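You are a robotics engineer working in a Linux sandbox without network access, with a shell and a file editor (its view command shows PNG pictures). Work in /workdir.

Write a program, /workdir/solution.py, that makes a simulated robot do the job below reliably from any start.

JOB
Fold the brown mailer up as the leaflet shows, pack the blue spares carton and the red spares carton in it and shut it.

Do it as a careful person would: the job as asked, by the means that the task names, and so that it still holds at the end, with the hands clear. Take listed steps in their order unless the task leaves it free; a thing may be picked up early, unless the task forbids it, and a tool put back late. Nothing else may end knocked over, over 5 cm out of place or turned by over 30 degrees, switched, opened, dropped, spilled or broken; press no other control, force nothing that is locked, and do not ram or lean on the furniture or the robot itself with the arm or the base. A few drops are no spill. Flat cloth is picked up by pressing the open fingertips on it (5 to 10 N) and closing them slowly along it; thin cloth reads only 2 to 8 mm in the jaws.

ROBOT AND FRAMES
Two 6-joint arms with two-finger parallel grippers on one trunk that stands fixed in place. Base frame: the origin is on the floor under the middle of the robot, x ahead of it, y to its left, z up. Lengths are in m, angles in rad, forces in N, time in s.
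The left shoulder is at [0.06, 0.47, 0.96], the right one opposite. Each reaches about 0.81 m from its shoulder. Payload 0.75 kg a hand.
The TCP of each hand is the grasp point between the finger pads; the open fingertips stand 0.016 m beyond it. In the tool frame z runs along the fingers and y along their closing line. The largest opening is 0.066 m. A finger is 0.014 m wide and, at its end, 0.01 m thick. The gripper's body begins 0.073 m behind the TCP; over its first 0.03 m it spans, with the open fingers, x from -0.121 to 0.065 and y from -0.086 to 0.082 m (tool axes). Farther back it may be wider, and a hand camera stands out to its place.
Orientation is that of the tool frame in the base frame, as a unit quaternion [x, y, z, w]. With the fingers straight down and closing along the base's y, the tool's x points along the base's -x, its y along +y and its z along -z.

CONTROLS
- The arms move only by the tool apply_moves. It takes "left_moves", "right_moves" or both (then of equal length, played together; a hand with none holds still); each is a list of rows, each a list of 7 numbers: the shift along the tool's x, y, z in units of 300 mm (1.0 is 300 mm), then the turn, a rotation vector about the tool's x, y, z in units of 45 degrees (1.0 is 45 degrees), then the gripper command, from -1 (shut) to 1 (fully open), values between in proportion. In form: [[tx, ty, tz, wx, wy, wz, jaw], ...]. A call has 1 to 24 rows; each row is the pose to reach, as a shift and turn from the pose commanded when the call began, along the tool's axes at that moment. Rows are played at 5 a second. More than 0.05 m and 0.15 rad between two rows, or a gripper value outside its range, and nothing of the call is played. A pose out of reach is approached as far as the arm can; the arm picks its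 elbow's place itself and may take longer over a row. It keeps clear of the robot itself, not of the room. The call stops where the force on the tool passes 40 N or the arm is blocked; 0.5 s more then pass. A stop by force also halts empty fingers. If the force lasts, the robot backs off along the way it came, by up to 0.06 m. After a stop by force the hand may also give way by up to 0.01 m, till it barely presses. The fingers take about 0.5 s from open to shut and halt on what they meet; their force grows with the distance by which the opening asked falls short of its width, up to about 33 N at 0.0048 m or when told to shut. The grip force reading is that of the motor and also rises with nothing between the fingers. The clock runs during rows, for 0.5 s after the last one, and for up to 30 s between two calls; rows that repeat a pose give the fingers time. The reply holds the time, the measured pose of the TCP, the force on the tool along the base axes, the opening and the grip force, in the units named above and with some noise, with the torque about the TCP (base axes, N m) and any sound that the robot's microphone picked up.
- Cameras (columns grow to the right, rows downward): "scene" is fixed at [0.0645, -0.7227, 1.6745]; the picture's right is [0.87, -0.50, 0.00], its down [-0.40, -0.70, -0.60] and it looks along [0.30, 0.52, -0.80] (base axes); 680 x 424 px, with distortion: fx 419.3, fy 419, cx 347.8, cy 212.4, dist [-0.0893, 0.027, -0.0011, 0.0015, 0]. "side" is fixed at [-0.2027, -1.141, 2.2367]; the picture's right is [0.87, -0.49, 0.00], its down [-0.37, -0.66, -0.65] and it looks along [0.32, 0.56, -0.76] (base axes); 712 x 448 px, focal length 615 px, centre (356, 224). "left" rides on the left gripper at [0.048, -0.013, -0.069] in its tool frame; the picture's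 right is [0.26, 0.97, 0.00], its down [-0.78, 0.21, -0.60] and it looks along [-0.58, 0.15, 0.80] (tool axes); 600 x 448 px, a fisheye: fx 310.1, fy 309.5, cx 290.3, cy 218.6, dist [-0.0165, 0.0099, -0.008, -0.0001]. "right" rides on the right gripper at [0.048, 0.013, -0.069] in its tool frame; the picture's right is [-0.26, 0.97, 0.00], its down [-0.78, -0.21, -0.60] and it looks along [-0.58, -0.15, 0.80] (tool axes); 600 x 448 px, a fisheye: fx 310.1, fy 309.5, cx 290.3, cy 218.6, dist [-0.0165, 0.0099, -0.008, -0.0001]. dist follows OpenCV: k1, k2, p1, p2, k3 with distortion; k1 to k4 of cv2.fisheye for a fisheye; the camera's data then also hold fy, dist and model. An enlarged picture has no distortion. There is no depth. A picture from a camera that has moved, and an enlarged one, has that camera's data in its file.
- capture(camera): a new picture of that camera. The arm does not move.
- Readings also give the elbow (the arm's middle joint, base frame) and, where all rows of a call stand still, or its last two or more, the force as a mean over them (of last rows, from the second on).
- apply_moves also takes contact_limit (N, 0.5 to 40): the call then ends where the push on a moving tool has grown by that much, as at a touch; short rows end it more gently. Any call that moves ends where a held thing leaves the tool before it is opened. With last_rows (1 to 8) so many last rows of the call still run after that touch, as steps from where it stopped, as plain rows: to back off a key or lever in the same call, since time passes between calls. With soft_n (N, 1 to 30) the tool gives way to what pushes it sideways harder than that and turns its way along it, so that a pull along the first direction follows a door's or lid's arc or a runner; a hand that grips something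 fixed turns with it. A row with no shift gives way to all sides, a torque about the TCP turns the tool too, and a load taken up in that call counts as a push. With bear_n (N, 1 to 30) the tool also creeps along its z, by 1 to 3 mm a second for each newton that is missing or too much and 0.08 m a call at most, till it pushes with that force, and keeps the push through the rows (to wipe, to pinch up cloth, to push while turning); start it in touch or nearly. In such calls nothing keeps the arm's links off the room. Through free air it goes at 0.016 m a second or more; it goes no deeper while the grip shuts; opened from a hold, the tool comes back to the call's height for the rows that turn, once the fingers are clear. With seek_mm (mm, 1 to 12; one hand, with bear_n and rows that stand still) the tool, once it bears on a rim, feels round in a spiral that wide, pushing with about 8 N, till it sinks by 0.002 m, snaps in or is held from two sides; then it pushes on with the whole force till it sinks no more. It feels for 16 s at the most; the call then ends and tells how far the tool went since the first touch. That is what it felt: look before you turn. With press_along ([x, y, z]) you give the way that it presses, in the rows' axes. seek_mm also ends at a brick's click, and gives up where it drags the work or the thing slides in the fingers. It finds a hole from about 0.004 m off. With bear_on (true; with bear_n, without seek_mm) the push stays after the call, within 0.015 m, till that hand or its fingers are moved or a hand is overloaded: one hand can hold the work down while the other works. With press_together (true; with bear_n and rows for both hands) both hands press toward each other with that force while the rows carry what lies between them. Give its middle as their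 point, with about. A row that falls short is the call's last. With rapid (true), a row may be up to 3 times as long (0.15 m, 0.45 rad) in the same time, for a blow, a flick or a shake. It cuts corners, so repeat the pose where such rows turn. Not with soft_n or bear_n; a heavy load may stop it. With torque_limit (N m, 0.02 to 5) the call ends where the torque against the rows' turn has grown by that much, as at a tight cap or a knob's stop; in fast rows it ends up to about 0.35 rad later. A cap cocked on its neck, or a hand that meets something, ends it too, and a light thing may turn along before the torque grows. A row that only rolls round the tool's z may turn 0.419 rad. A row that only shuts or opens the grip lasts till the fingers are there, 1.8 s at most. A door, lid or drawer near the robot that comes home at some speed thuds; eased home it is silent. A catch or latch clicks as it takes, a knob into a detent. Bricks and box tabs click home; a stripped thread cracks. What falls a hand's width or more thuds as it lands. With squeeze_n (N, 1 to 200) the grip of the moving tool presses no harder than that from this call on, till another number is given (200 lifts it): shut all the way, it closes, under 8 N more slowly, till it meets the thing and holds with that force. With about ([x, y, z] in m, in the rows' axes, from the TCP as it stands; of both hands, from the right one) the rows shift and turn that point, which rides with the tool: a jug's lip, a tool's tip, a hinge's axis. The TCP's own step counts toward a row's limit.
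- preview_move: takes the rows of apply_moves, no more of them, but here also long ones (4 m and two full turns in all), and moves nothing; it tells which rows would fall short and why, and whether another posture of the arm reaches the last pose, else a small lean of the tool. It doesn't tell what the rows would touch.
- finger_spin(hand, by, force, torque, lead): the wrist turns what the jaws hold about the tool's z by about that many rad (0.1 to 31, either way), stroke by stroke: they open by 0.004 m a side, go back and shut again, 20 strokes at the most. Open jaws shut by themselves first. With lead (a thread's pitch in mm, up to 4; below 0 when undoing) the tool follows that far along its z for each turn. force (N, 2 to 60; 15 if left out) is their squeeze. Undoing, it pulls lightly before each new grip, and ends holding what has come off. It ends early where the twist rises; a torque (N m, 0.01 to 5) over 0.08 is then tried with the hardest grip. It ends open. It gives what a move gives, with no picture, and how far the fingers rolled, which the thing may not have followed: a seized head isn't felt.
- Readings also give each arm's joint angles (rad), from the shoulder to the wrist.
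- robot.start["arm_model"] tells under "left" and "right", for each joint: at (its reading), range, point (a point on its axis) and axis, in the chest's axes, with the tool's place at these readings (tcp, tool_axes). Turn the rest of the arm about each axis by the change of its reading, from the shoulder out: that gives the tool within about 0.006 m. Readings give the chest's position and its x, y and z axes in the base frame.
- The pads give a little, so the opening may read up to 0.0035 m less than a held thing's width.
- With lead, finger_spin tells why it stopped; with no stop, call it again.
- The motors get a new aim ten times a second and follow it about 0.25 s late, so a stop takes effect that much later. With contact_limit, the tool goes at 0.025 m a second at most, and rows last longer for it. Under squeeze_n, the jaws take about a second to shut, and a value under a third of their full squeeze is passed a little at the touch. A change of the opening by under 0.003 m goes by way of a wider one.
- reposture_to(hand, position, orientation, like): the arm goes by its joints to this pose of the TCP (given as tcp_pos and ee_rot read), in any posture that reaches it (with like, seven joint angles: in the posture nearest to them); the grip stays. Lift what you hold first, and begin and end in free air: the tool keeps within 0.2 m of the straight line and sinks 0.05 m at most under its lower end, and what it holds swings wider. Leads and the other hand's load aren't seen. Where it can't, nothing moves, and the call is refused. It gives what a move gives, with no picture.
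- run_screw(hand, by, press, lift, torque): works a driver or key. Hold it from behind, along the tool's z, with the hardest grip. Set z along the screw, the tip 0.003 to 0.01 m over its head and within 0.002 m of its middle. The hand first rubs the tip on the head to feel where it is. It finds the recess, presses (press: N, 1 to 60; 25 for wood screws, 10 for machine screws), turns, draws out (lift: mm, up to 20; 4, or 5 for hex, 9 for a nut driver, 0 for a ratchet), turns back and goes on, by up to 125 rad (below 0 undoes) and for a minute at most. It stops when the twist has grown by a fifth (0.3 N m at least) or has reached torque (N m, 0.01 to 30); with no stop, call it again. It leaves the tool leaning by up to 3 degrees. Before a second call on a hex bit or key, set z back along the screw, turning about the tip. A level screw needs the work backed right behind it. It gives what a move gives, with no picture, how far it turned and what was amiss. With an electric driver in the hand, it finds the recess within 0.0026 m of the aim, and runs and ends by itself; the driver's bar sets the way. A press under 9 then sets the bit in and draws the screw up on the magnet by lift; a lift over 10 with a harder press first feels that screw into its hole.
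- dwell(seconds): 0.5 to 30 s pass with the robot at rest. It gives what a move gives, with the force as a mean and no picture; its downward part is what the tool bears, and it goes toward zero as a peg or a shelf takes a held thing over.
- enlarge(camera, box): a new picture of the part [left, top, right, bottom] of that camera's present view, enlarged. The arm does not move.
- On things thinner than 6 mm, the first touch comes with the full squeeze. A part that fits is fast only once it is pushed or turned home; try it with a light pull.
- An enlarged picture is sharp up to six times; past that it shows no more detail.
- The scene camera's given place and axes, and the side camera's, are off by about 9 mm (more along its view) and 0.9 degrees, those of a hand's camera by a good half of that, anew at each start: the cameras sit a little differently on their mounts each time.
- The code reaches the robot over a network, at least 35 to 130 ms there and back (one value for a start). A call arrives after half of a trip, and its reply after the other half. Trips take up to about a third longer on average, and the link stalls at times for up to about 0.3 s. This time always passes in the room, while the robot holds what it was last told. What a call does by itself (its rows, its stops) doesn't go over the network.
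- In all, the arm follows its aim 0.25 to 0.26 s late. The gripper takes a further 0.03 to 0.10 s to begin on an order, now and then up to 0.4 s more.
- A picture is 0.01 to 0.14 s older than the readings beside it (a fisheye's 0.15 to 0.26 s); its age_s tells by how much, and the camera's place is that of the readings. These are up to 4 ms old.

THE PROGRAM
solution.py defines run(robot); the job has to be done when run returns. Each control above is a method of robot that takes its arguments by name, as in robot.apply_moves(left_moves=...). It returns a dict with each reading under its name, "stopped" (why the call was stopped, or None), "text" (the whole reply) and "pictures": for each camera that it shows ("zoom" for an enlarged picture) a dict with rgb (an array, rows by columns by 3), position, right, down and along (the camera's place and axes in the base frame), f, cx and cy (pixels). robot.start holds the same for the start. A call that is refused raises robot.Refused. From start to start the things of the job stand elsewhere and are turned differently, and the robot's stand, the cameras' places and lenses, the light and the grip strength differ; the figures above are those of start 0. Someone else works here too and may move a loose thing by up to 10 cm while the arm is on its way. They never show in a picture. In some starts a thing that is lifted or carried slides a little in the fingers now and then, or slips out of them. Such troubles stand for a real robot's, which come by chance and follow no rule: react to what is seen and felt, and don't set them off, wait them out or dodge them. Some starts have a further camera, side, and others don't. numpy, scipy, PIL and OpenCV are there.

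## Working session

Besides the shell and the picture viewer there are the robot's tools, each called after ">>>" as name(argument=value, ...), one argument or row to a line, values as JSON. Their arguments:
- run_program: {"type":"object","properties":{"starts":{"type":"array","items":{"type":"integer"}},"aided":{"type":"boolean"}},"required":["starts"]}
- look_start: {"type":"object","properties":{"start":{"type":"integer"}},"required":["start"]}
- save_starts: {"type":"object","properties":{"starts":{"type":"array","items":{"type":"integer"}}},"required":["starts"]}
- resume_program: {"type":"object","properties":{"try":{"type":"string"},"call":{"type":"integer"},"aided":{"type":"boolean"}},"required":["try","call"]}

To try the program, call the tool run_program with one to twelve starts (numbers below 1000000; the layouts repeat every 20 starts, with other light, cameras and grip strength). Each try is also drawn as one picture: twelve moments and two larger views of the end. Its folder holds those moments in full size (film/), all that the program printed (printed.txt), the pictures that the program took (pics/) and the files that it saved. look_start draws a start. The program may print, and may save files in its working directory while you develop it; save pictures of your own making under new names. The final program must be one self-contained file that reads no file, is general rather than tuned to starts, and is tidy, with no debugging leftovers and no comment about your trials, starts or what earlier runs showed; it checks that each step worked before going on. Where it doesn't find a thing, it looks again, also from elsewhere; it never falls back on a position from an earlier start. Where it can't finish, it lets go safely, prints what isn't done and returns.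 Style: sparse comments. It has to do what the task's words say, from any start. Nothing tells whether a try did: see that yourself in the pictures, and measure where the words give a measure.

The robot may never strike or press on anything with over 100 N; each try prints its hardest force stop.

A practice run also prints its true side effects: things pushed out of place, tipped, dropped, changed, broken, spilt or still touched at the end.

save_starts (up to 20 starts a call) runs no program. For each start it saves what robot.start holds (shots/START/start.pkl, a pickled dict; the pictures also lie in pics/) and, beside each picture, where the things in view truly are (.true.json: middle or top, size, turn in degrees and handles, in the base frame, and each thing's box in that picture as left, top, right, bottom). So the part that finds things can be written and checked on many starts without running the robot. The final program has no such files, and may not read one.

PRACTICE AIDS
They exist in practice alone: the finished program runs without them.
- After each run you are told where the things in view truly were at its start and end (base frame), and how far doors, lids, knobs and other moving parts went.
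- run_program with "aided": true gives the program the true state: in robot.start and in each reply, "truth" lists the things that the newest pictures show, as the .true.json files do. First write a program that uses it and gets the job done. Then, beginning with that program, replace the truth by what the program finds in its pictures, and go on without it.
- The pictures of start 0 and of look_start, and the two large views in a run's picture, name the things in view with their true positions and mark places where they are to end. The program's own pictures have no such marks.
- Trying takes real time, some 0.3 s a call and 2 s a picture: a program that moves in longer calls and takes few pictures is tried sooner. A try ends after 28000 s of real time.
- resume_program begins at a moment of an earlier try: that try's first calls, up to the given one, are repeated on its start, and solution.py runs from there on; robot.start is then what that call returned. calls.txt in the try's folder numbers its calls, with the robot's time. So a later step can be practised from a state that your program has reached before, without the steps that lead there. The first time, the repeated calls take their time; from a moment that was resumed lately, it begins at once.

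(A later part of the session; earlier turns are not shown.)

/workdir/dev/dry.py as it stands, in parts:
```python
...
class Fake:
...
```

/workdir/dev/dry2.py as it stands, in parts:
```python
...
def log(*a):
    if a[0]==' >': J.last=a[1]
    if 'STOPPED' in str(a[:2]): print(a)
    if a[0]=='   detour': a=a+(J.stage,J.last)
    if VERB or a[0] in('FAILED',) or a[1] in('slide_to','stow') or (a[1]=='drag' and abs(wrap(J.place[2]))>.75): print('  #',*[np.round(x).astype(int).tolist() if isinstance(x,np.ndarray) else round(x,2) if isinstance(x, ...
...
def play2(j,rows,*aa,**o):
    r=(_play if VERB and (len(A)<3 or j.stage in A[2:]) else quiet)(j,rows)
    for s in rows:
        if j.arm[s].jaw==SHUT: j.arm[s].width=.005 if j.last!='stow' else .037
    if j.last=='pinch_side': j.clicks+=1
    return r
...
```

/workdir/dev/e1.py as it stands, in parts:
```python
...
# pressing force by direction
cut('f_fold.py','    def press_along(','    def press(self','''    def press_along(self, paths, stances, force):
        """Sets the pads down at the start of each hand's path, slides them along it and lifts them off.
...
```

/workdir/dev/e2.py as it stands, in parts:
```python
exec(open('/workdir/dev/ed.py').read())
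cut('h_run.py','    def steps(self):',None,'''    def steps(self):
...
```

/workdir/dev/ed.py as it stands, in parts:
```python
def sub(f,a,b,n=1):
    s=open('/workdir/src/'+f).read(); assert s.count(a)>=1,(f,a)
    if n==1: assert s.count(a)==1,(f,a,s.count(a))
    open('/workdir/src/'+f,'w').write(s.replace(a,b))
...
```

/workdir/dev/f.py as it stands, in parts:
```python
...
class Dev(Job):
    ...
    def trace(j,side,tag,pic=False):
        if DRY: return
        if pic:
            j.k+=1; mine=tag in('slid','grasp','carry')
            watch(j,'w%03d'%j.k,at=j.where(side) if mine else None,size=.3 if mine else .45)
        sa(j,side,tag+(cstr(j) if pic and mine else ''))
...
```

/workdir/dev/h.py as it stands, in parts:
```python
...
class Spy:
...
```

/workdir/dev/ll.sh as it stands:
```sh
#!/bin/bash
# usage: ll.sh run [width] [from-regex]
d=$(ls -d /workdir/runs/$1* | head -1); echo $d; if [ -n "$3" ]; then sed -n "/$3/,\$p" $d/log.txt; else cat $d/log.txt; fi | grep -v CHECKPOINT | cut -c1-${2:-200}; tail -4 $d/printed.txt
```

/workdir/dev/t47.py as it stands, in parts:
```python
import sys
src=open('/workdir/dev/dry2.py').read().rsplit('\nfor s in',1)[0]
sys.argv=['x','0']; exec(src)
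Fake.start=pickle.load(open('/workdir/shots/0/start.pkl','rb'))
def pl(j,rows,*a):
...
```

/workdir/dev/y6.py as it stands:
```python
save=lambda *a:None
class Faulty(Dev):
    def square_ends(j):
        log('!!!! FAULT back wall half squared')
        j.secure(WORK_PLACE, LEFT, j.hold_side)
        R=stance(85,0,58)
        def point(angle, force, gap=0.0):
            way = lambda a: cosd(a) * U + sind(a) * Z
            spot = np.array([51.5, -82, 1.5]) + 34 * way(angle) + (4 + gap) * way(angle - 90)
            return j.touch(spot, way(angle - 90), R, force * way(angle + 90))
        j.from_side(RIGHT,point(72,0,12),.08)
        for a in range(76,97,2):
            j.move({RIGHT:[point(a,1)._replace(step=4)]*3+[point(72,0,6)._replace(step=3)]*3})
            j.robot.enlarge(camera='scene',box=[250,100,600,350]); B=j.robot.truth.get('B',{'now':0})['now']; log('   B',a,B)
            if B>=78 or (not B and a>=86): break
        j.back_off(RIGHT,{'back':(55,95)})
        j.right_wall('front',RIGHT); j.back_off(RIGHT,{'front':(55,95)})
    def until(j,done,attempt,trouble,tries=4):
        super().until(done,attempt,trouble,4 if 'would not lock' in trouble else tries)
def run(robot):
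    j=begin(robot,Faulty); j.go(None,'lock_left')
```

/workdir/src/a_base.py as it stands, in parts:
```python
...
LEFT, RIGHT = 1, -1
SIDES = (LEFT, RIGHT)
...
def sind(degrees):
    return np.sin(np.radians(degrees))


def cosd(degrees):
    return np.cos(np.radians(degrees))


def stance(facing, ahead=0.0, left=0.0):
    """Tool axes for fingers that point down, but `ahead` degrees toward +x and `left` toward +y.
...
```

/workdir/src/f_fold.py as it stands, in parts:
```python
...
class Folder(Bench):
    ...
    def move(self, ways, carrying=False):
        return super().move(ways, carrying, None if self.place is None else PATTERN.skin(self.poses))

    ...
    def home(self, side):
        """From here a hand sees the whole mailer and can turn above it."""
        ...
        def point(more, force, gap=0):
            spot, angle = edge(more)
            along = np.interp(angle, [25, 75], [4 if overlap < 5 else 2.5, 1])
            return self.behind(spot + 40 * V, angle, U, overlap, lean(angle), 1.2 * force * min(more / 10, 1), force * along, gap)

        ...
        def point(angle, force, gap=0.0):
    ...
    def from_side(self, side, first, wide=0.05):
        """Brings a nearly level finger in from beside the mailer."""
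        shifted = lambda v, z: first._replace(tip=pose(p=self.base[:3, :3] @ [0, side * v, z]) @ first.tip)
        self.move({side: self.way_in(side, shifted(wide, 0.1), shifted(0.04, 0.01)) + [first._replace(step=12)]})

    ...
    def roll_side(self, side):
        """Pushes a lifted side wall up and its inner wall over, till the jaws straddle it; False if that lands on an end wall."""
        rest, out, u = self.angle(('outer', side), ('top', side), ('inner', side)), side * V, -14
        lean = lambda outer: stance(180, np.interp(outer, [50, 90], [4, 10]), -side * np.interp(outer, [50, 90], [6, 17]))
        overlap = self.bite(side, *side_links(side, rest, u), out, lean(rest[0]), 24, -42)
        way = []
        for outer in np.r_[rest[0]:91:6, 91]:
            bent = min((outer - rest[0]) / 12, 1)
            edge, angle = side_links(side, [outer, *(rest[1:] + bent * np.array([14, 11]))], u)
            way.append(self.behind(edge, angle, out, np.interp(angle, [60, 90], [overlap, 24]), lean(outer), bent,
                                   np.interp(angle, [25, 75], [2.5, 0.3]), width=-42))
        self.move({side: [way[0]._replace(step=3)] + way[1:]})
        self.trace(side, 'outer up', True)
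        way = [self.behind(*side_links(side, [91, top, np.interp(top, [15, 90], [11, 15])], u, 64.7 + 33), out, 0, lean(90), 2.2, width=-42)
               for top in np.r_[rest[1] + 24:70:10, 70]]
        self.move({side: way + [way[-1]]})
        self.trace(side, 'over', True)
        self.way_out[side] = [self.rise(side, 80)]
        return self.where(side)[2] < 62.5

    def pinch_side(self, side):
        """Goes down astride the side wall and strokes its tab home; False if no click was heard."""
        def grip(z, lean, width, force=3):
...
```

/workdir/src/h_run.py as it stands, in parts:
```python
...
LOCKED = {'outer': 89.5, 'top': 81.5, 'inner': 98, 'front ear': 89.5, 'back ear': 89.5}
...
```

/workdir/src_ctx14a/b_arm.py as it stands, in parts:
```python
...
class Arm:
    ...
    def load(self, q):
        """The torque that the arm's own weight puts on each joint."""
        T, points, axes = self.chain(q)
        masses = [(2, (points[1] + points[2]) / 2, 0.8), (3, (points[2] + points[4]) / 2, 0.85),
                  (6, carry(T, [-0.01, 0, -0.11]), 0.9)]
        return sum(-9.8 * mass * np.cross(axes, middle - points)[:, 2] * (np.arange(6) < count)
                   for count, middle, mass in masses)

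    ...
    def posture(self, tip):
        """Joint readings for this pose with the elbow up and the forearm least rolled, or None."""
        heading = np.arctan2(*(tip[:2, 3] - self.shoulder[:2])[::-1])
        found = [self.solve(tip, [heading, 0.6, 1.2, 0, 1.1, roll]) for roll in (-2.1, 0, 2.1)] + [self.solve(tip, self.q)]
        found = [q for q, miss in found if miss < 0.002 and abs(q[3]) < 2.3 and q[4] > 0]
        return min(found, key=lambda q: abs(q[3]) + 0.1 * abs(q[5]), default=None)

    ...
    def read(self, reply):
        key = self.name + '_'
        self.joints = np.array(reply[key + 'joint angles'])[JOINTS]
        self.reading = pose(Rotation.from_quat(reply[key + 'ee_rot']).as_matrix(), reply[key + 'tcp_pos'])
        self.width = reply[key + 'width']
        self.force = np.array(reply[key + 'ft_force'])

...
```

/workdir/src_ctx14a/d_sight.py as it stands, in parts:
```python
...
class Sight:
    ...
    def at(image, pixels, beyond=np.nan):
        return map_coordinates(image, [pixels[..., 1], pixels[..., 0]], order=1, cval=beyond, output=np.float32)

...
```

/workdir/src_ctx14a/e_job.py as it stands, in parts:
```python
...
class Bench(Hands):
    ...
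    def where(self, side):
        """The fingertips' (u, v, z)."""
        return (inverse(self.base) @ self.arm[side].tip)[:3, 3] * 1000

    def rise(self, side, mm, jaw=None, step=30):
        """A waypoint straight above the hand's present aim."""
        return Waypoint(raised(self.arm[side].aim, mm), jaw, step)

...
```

```bash
cd /workdir; for s in 820 821 822 823 825 827; do echo "--- $s"; grep -h 'stopped in' runs/079_start$s/log.txt | grep -v 'held thing' | cut -c1-70; dev/ll.sh 079_start$s 200 '== lock_right' | grep -E '^== |astride|pinch [lr]|propped|TILT|click| over ' | sed -E 's/ [lr][BF]E=[0-9]+//g; s/ e \[[^]]*\]//; s/ F=[0-9]+//; s/TEXT.*click.*/CLICK/; s/box err//; s/ [lr]W=-?[0-9]+//g' | cut -c1-130 | head -22; done
```

```text
--- 820
   TEXT 80 stopped in row 7 (left hand): the force on the tool passed 
   TEXT 117 stopped in row 15 (left hand): the force on the tool passe
== lock_right
   w064 over r [-7.3, -76.3, 58.2] w 41.9 g 0.0 B=80 Lid=4 rI=15 rO=91 rTp=74  |  -4 3 0.3 tilt 0
   w065 astride r [-14.2, -85.8, 19.5] w 17.7 g 2.2 B=81 Lid=4 rI=94 rO=90 rTp=75  |  -9 4 1.3 tilt 0
   w066 pinch r [-13.9, -93.7, 8.0] w 10.2 g 0.9 B=82 Lid=4 rI=106 rO=90 rTp=74  |  -9 1 1.3 tilt 0
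   w067 pinch r [-14.8, -95.9, 4.4] w 9.4 g 2.2 B=82 Lid=4 rI=107 rO=90 rTp=73  |  -7 -2 0.3 tilt 0
   w069 propped r [-13.7, -90.2, 3.8] w 13.9 g 0.5 B=86 rI=107 rO=90 rTp=72  |  -6 3 0.3 tilt 1
   w070 pinch r [-12.7, -96.6, 4.8] w 12.3 g 0.1 B=85 rI=107 rO=90 rTp=73  |  -10 -3 -1.7 tilt 1
   w071 pinch r [-12.8, -96.7, 4.2] w 10.1 g 4.6 B=84 rI=108 rO=90 rTp=72  |  -12 -3 -2.7 tilt 0
   w072 pinch r [-14.0, -95.0, 4.5] w 10.3 g 7.6 B=83 rI=108 rO=90 rTp=73  |  -15 -1 -2.7 tilt 1
   w073 pinch r [-14.4, -94.4, 7.8] w 10.1 g 12.5 B=82 rI=106 rO=90 rTp=74  |  -18 -0 -2.7 tilt 2
   CLICK
== lock_left
   w082 over l [-8.2, 76.1, 59.0] w 41.8 g 0.1 B=82 lI=9 lO=91 lTp=79 rI=100 rO=90 rTp=79  |  -1 3 0.6 tilt 0
   w083 astride l [-14.4, 85.0, 21.8] w 20.2 g 0.5 B=83 Lid=3 lI=89 lO=89 lTp=78 rI=100 rTp=79  |  -5 3 -0.4 tilt 0
   w084 pinch l [-15.8, 91.9, 9.7] w 9.8 g 0.2 B=83 Lid=3 lI=105 lO=90 lTp=75 rI=100 rTp=79  |  -6 6 -0.4 tilt 0
   CLICK
   w085 pinch l [-17.7, 94.3, 5.4] w 9.6 g 11.2 B=83 Lid=3 lI=101 lO=90 lTp=80 rI=100 rTp=79  |  -7 8 0.6 tilt 0
--- 821
== lock_right
   w052 over r [-6.8, -78.0, 60.1] w 42.1 g 0.1 B=80 rI=23 rO=91 rTp=64  |  3 3 0.3 tilt 0
   w053 astride r [-15.4, -84.8, 21.0] w 20.2 g 1.1 B=81 rI=88 rO=89 rTp=78  |  -4 3 0.3 tilt 0
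   w054 pinch r [-15.5, -92.4, 6.3] w 10.0 g 1.4 B=81 rI=108 rO=90 rTp=71  |  -4 0 0.3 tilt 0
   w055 pinch r [-16.9, -95.5, 3.8] w 10.5 g 6.7 B=81 rI=111 rO=90 rTp=68  |  -2 -4 1.3 tilt 0
   w057 propped r [-14.6, -90.0, 3.4] w 14.1 g 0.9 B=85 rI=108 rO=90 rTp=68  |  1 1 0.3 tilt 1
   w058 pinch r [-16.2, -95.2, 4.3] w 10.6 g 1.4 B=85 rI=110 rO=90 rTp=70  |  -0 -2 0.3 tilt 1
   w059 pinch r [-16.2, -96.1, 5.8] w 10.5 g 11.8 B=85 rI=112 rO=90 rTp=68  |  -2 -3 0.3 tilt 2
   w060 pinch r [-14.6, -94.2, 5.5] w 10.2 g 8.7 B=85 rI=105 rO=90 rTp=75  |  -4 -1 -0.7 tilt 2
   w061 pinch r [-15.0, -93.1, 7.3] w 9.5 g 12.9 B=85 rI=106 rO=90 rTp=74  |  -8 -1 -2.7 tilt 2
== lock_left
   w068 over l [-7.8, 75.3, 58.6] w 41.9 g 0.0 B=85 lI=10 lO=91 lTp=76 rI=103 rO=90 rTp=76  |  4 3 0.7 tilt 0
   w069 astride l [-14.8, 82.6, 22.9] w 21.0 g 6.0 B=85 lI=72 lO=90 lTp=90 rI=103 rTp=76  |  -2 2 0.7 tilt 0
   CLICK
   w070 pinch l [-16.1, 93.2, 8.0] w 10.9 g 0.6 B=85 lI=96 lO=90 lTp=83 rI=103 rTp=76  |  -3 7 0.7 tilt 0
--- 822
== lock_right
   w059 over r [-7.5, -75.4, 58.7] w 42.0 g 0.1 B=79 rI=16 rO=91 rTp=72  |  -0 -2 0.2 tilt 0
   w060 astride r [-14.6, -85.1, 19.6] w 20.5 g 1.0 B=80 rI=93 rO=90 rTp=74  |  -5 -3 -0.8 tilt 0
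   w061 pinch r [-14.2, -93.2, 7.6] w 9.6 g 0.9 B=81 rI=113 rO=90 rTp=67  |  -4 -6 -0.8 tilt 0
   w062 pinch r [-15.6, -94.5, 4.8] w 9.4 g 4.2 B=81 rI=112 rO=90 rTp=68  |  -3 -7 0.2 tilt 0
   w064 propped r [-13.5, -88.4, 4.6] w 14.0 g 1.3 B=86 rI=109 rO=90 rTp=67  |  -1 -2 0.2 tilt 1
   w065 pinch r [-15.5, -93.5, 6.6] w 11.4 g 10.3 B=86 rI=112 rO=90 rTp=68  |  -4 -5 0.2 tilt 2
   w066 pinch r [-15.2, -92.9, 7.3] w 10.6 g 12.7 B=87 rI=111 rO=90 rTp=69  |  -4 -4 -0.8 tilt 3
   w067 pinch r [-16.1, -97.3, 4.8] w 10.1 g 4.6 B=86 rI=112 rO=90 rTp=68  |  -7 -10 -2.8 tilt 0
   w068 pinch r [-15.6, -94.8, 5.3] w 10.4 g 15.3 B=86 rI=110 rO=90 rTp=70  |  -8 -7 -1.8 tilt 2
== lock_left
   w081 over l [-6.5, 76.5, 59.6] w 41.6 g 0.1 B=92 lI=69 lO=91 lTp=26 rI=83 rO=73  |  2 -3 1.8 tilt 0
   w082 astride l [-15.3, 82.8, 21.4] w 20.2 g 4.9 B=85 lI=131 lO=90 lTp=32 rI=66 rTp=41  |  -6 -2 -0.2 tilt 0
   w083 pinch l [-13.0, 91.9, 11.3] w 11.1 g 2.7 B=85 lI=121 lO=90 lTp=56 rI=66 rTp=41  |  -4 2 -0.2 tilt 0
   w084 pinch l [-15.7, 91.5, 11.5] w 22.4 g 0.5 B=84 lI=117 lO=90 lTp=49 rI=66 rTp=41  |  -6 7 -1.2 tilt 0
   w086 propped l [-12.9, 87.8, 5.0] w 15.3 g 4.9 B=84 lI=122 lO=90 lTp=52 rI=66 rO=49 rTp=41  |  -4 -2 -2.2 tilt 1
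   w087 pinch l [-17.0, 93.3, 8.4] w 11.8 g 11.3 B=84 lI=120 lO=90 lTp=60 rI=66 rO=48 rTp=41  |  -8 1 -2.2 tilt 3
   w088 pinch l [-16.3, 95.9, 9.5] w 11.2 g 6.0 B=84 lI=119 lO=90 lTp=60 rI=65 rO=48 rTp=41  |  -6 4 -2.2 tilt 2
   w089 pinch l [-16.1, 95.0, 7.2] w 11.0 g 16.2 B=83 lI=119 lO=90 lTp=61 rI=65 rO=49 rTp=39  |  -7 3 -1.2 tilt 2
   w090 pinch l [-17.5, 94.3, 5.5] w 11.0 g 16.9 B=83 lI=119 lO=90 lTp=60 rI=65 rO=49 rTp=39  |  -7 2 -1.2 tilt 2
## o091 350 BAD 0.24 at [379, 64, -4] moved [0, 0, 0]  err 6 14 17 TILT81 B=89(86) Lid=4 T=-18 lI=98(70) lO=90(52) lTp=82(33)(98) 
## o092 354 BAD 0.22 at [379, 64, -4] moved [0, 0, 0]  err 6 14 17 TILT81 B=89(86) Lid=4 T=-18 lI=98(70) lO=90(52) lTp=82(33)(98) 
--- 823
== lock_right
   w062 over r [-7.1, -75.6, 58.5] w 41.7 g 0.1 B=81 rI=13 rO=91 rTp=75  |  5 -3 -0.0 tilt 0
   w063 astride r [-14.2, -85.0, 18.9] w 19.1 g 2.8 B=82 rI=87 rO=90 rTp=80  |  -0 -2 -1.0 tilt 0
   w064 pinch r [-15.8, -93.3, 5.7] w 10.6 g 0.0 B=82 rI=107 rO=90 rTp=72  |  -0 -6 -1.0 tilt 0
   w065 pinch r [-16.7, -94.9, 4.0] w 9.8 g 1.2 B=82 rI=103 rO=90 rTp=78  |  -1 -7 -1.0 tilt 0
   w067 propped r [-14.1, -90.4, 3.6] w 13.8 g 0.1 B=86 rI=103 rO=90 rTp=76  |  1 -4 -1.0 tilt 1
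   w068 pinch r [-16.1, -93.5, 7.0] w 9.7 g 10.5 B=85 rI=103 rO=90 rTp=76  |  -5 -7 -3.0 tilt 1
   w069 pinch r [-15.2, -97.4, 4.1] w 9.8 g 4.0 B=84 rI=103 rO=90 rTp=77  |  -5 -10 -3.0 tilt 0
   w070 pinch r [-15.7, -93.3, 8.2] w 9.5 g 15.0 B=83 rI=104 rO=90 rTp=77  |  -8 -5 -4.0 tilt 2
   w071 pinch r [-15.9, -95.0, 6.1] w 9.6 g 12.3 B=82 rI=103 rO=90 rTp=77  |  -10 -7 -4.0 tilt 1
   CLICK
== lock_left
   w080 over l [-8.6, 76.2, 58.5] w 41.6 g 0.0 B=82 lI=10 lO=91 lTp=76 rI=100 rO=90 rTp=79  |  6 -3 -0.5 tilt 0
   w081 astride l [-14.0, 84.0, 23.2] w 19.4 g 4.8 B=83 lI=81 lO=90 lTp=84 rI=100 rTp=79  |  3 -3 -0.5 tilt 0
   w082 pinch l [-15.7, 92.0, 9.0] w 10.9 g 0.9 B=83 lI=101 lO=90 lTp=79 rI=100 rTp=79  |  1 -0 -0.5 tilt 0
   CLICK
   w083 pinch l [-17.1, 93.6, 5.5] w 9.7 g 2.1 B=83 lI=98 lO=90 lTp=82 rI=100 rTp=79  |  2 1 -0.5 tilt 0
--- 825
== lock_right
   w059 over r [-8.1, -75.8, 58.5] w 42.2 g 0.1 B=80 rI=14 rO=91 rTp=75  |  -5 -5 -0.7 tilt 0
   w060 astride r [-13.5, -85.3, 20.9] w 17.1 g 3.6 B=82 rI=90 rO=89 rTp=76  |  -10 -5 0.3 tilt 0
   w061 pinch r [-14.6, -93.5, 7.5] w 13.8 g 0.4 B=82 rI=107 rO=90 rTp=70  |  -10 -10 0.3 tilt 0
   w062 pinch r [-17.4, -95.0, 4.8] w 9.9 g 8.4 B=82 rI=111 rO=90 rTp=69  |  -9 -10 0.3 tilt 0
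   w064 propped r [-14.7, -88.1, 4.9] w 14.7 g 6.3 B=88 rI=107 rO=90 rTp=69  |  -6 -5 0.3 tilt 1
   w065 pinch r [-14.9, -97.2, 5.0] w 11.1 g 1.5 B=86 rI=110 rO=90 rTp=69  |  -5 -13 -0.7 tilt 0
   w066 pinch r [-15.8, -94.6, 5.8] w 11.2 g 12.1 B=86 rI=112 rO=90 rTp=68  |  -9 -9 -0.7 tilt 2
   w067 pinch r [-15.5, -93.3, 6.2] w 10.8 g 14.7 B=86 rI=109 rO=90 rTp=71  |  -9 -7 -0.7 tilt 2
   w068 pinch r [-15.0, -91.2, 6.9] w 10.5 g 17.7 B=86 rI=104 rO=90 rTp=77  |  -11 -6 -1.7 tilt 2
   CLICK
== lock_left
   w077 over l [-8.9, 76.2, 58.6] w 42.0 g 0.1 B=84 lI=10 lO=91 lTp=78 rI=100 rO=90 rTp=79  |  -5 -6 -0.4 tilt 0
   w078 astride l [-13.3, 82.5, 23.3] w 21.3 g 9.0 B=85 lI=69 lO=90 lTp=92 rI=100 rTp=79  |  -8 -7 -0.4 tilt 0
   w079 pinch l [-13.4, 89.3, 12.4] w 11.1 g 2.8 B=85 lI=107 lO=90 lTp=70 rI=100 rTp=79  |  -9 -5 -0.4 tilt 0
   CLICK
   w080 pinch l [-15.9, 95.2, 4.4] w 9.3 g 12.8 B=85 lI=100 lO=90 lTp=81 rI=100 rTp=79  |  -8 0 0.6 tilt 0
--- 827
== lock_right
   w059 over r [-6.9, -77.2, 58.0] w 41.8 g 0.0 B=79 Lid=4 rI=32 rO=91 rTp=62  |  4 -4 -0.1 tilt 0
   w060 astride r [-14.9, -84.3, 21.4] w 20.6 g 1.8 B=79 Lid=4 rI=96 rO=89 rTp=71  |  -1 -4 -0.1 tilt 0
   w061 pinch r [-14.6, -92.6, 7.8] w 9.3 g 8.7 B=80 Lid=4 rI=116 rO=90 rTp=63  |  -0 -7 -1.1 tilt 0
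   w062 pinch r [-15.8, -93.4, 5.4] w 9.5 g 3.7 B=81 Lid=4 rI=116 rO=90 rTp=63  |  -0 -8 -0.1 tilt 0
   w064 propped r [-13.8, -89.5, 5.1] w 14.2 g 1.2 B=86 rI=113 rO=90 rTp=63  |  3 -6 -0.1 tilt 1
   w065 pinch r [-15.5, -93.2, 7.5] w 11.7 g 5.8 B=87 rI=115 rO=90 rTp=65  |  -0 -7 -0.1 tilt 2
   w066 pinch r [-15.7, -93.2, 7.5] w 10.9 g 8.4 B=86 rI=114 rO=90 rTp=65  |  -0 -7 -0.1 tilt 2
   w067 pinch r [-15.7, -94.0, 7.1] w 10.9 g 10.1 B=87 rI=113 rO=90 rTp=67  |  -0 -8 -1.1 tilt 2
   w068 pinch r [-16.1, -95.2, 5.9] w 10.7 g 13.3 B=87 rI=114 rO=90 rTp=66  |  -0 -9 -1.1 tilt 2
## o069 267 BAD 0.20 at [367, 59, 0] moved [0, 0, 0]  err 14 -11 3 TILT80 B=78(84) Lid=4 rI=98(67) rO=90(52) rTp=82(39)
## o070 271 BAD 0.13 at [367, 59, 0] moved [0, 0, 0]  err 14 -11 3 TILT80 B=78(84) Lid=4 rI=98(67) rO=90(52) rTp=82(39)
## o071 275 BAD 0.13 at [367, 59, 0] moved [0, 0, 0]  err 14 -11 3 TILT80 B=78(84) Lid=4 rI=98(67) rO=90(52) rTp=82(39)
## o072 279 BAD 0.21 at [367, 59, 0] moved [0, 0, 0]  err 14 -11 3 TILT80 B=78(84) Lid=4 rI=98(67) rO=90(52) rTp=82(39)
## o073 283 BAD 0.21 at [367, 59, 0] moved [0, 0, 0]  err 14 -11 3 TILT80 B=78(84) Lid=4 rI=98(67) rO=90(52) rTp=82(39)
```

```bash
cd /workdir; rm -rf src; cp -r src_ctx13b src; python3 - <<'E'
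exec(open('/workdir/dev/ed.py').read())
sub('f_fold.py','return self.where(side)[2]\n\n\n','return self.where(side)[2]\n\n')
E
python3 - <<'E'
s=open('/workdir/dev/y6.py').read()
s=s.replace("j.from_side(RIGHT,point(72,0,12),.08)","j.from_side(RIGHT,point(72,0,12))").replace("if B>=78 or (not B and a>=86)","if B>=77 or (not B and a>=84)")
s=s.replace("    def until(",'''    def pinch_side(j,side):
        log(' > pinch_side',side)
        def grip(z, lean, width, force=3):
            return j.at(-14, side * (95 - max(width, 10) / 2), z - sind(lean) * width / 2, stance(180, 10, -lean * side), width / 33 - 1, 3, -force * Z)
        def rolled(L,a,slack,force):
            w=(10+L*sind(a))/cosd(a)
            return j.at(-14, side*(95+L*sind(a)-w/2*cosd(a)), 59.3-L*cosd(a)-w/2*sind(a), stance(180,10,a*side), (w+slack)/33-1, 3, -force*Z)
        clicks=j.clicks
        j.move({side: [grip(*stage) for stage in ((58, 16, 42), (48, 12, 42), (38, 8, 39), (28, 4, 34), (23, 0, 28), (22, 0, 20))]})
        j.trace(side,'astride',True)
        j.move({side: [grip(26, 0, 14)] * 4 + [grip(26, 0, 10.5)] * 2 + [grip(13, 0, 10.5, 4)] * 5}); j.trace(side,'pinch',True)
        for L,most,tight in ((18,16,3.5),(18,24,5),(33,16,4),(10,28,6)):
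            if j.clicks>clicks: break
            log('   shear',L,most,tight)
            j.move({side:[rolled(L,0,2,0)]*4+[rolled(L,0,-tight,4)]*4}); j.trace(side,'squeezed',True)
            j.move({side:[rolled(L,a,-tight,8) for a in np.linspace(2,most/2,4)]}); j.trace(side,'half',True)
            j.move({side:[rolled(L,a,-tight,8) for a in np.r_[np.linspace(most/2+2,most,4),most]]}); j.trace(side,'full',True)
            j.move({side:[rolled(L,a,2,2) for a in np.linspace(most,0,6)]}); j.trace(side,'back',True)
        j.move({side: [grip(26, 0, 30, 0)] * 3 + [j.rise(side, 60, step=15)]})
        j.way_out[side] = [j.rise(side, 50)]
        return j.clicks > clicks
    def until(''')
s=s.replace("4 if 'would not lock'","3 if 'would not lock'")
open('/workdir/dev/y7.py','w').write(s)
E
dev/mk.sh y7; cat > dev/t48.py <<'E'
import sys
src=open('/workdir/dev/dry2.py').read().rsplit('\nfor s in',1)[0].replace("if j.last=='pinch_side': j.clicks+=1","pass")
sys.argv=['x','0','v']; exec(src)
Fake.start=pickle.load(open('/workdir/shots/0/start.pkl','rb'))
for side in SIDES:
        J=j=Faulty(Spy(Fake())); j.last=''; j.stage=''; j.place=np.array([.37,.06,0])
        j.angles={(n,s):a for n,a in LOCKED.items() for s in SIDES}|{'front':88,'back':84,'lid':10,('outer',side):18,('top',side):3,('inner',side):1}
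        for s in SIDES: j.arm[s].q=j.arm[s].posture(j.home(s).tip); j.arm[s].aim=j.home(s).tip
        j.roll_side(side); j.pinch_side(side)
E
python3 dev/t48.py | cut -c1-150 | sed -n '5,26p'
```

```text
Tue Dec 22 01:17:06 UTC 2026
  #  > pinch_side 1
17 hh132 | l ->[-14,85,22] q3>103 q4 -12..9 q5>25 q6 -141..-119 body(10,smallcam,l.wing) fing(1,f-10,l.front ear) z102 x0.22
16 hh140 | l ->[-14,90,13] q3>104 q4 -12..-12 q5>37 q6 -119..-119 body(16,smallcam,l.wing) fing(2,f-10,l.front ear) z94 x0.22
  #    shear 18 16 3.5
17 hh141 | l ->[-14,90,41] q3>105 q4 -12..-11 q5>37 q6 -120..-119 body(15,smallcam,l.wing) fing(1,f-10,l.front ear) z97 x0.22
 4 hh111 | l ->[-14,91,41] q3>99 q4 -16..-13 q5>43 q6 -119..-116 body(15,smallcam,l.wing) fing(2,f-10,l.front ear) z110 x0.99
 5 hh84 | l ->[-14,92,40] q3>93 q4 -19..-17 q5>53 q6 -115..-113 body(15,smallcam,lid) fing(2,f-11,l.front ear) z95 x0.31
 7 hh84 | l ->[-14,90,41] q3>93 q4 -19..-11 q5>41 q6 -120..-113 body(15,smallcam,l.wing) fing(4,f-10,l.front ear) z95 x0.31
  #    shear 18 24 5
 8 hh141 | l ->[-14,90,41] q3>105 q4 -11..-11 q5>41 q6 -120..-120 body(15,smallcam,l.wing) fing(1,f-10,l.front ear) z122 x0.99
 4 hh97 | l ->[-14,92,40] q3>96 q4 -18..-13 q5>43 q6 -119..-114 body(15,smallcam,l.wing) fing(1,f-10,l.front ear) z102 x0.31
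 5 hh66 | l ->[-14,94,39] q3>86 q4 -22..-19 q5>58 q6 -114..-112 body(15,smallcam,lid) fing(1,f10,l.front ear) z78 x0.22
 7 hh66 | l ->[-14,90,41] q3>86 q4 -22..-11 q5>41 q6 -120..-112 body(15,smallcam,l.wing) fing(4,f-10,l.front ear) z78 x0.22
  #    shear 33 16 4
12 hh142 | l ->[-14,90,26] q3>105 q4 -12..-11 q5>39 q6 -120..-119 body(15,smallcam,l.wing) fing(1,f-10,l.front ear) z107 x0.22
 4 hh115 | l ->[-14,92,26] q3>99 q4 -16..-13 q5>41 q6 -118..-115 body(16,smallcam,l.wing) fing(1,f-11,l.front ear) z95 x0.22
 5 hh92 | l ->[-14,95,25] q3>93 q4 -20..-17 q5>51 q6 -114..-112 body(16,smallcam,lid) fing(2,f-11,l.front ear) z80 x0.22
 7 hh92 | l ->[-14,90,26] q3>93 q4 -20..-12 q5>39 q6 -119..-112 body(16,smallcam,l.wing) fing(4,f-10,l.front ear) z80 x0.22
  #    shear 10 28 6
15 hh138 | l ->[-14,90,49] q3>105 q4 -12..-11 q5>39 q6 -120..-120 body(14,smallcam,l.wing) fing(0,f-10,l.front ear) z110 x0.99
 4 hh88 | l ->[-14,91,48] q3>94 q4 -18..-12 q5>44 q6 -119..-114 body(14,smallcam,l.wing) fing(0,f-10,l.front ear) z107 x0.31
 5 hh56 | l ->[-14,92,47] q3>82 q4 -23..-19 q5>62 q6 -113..-112 body(14,smallcam,lid) fing(1,f10,l.front ear) z78 x0.22
```

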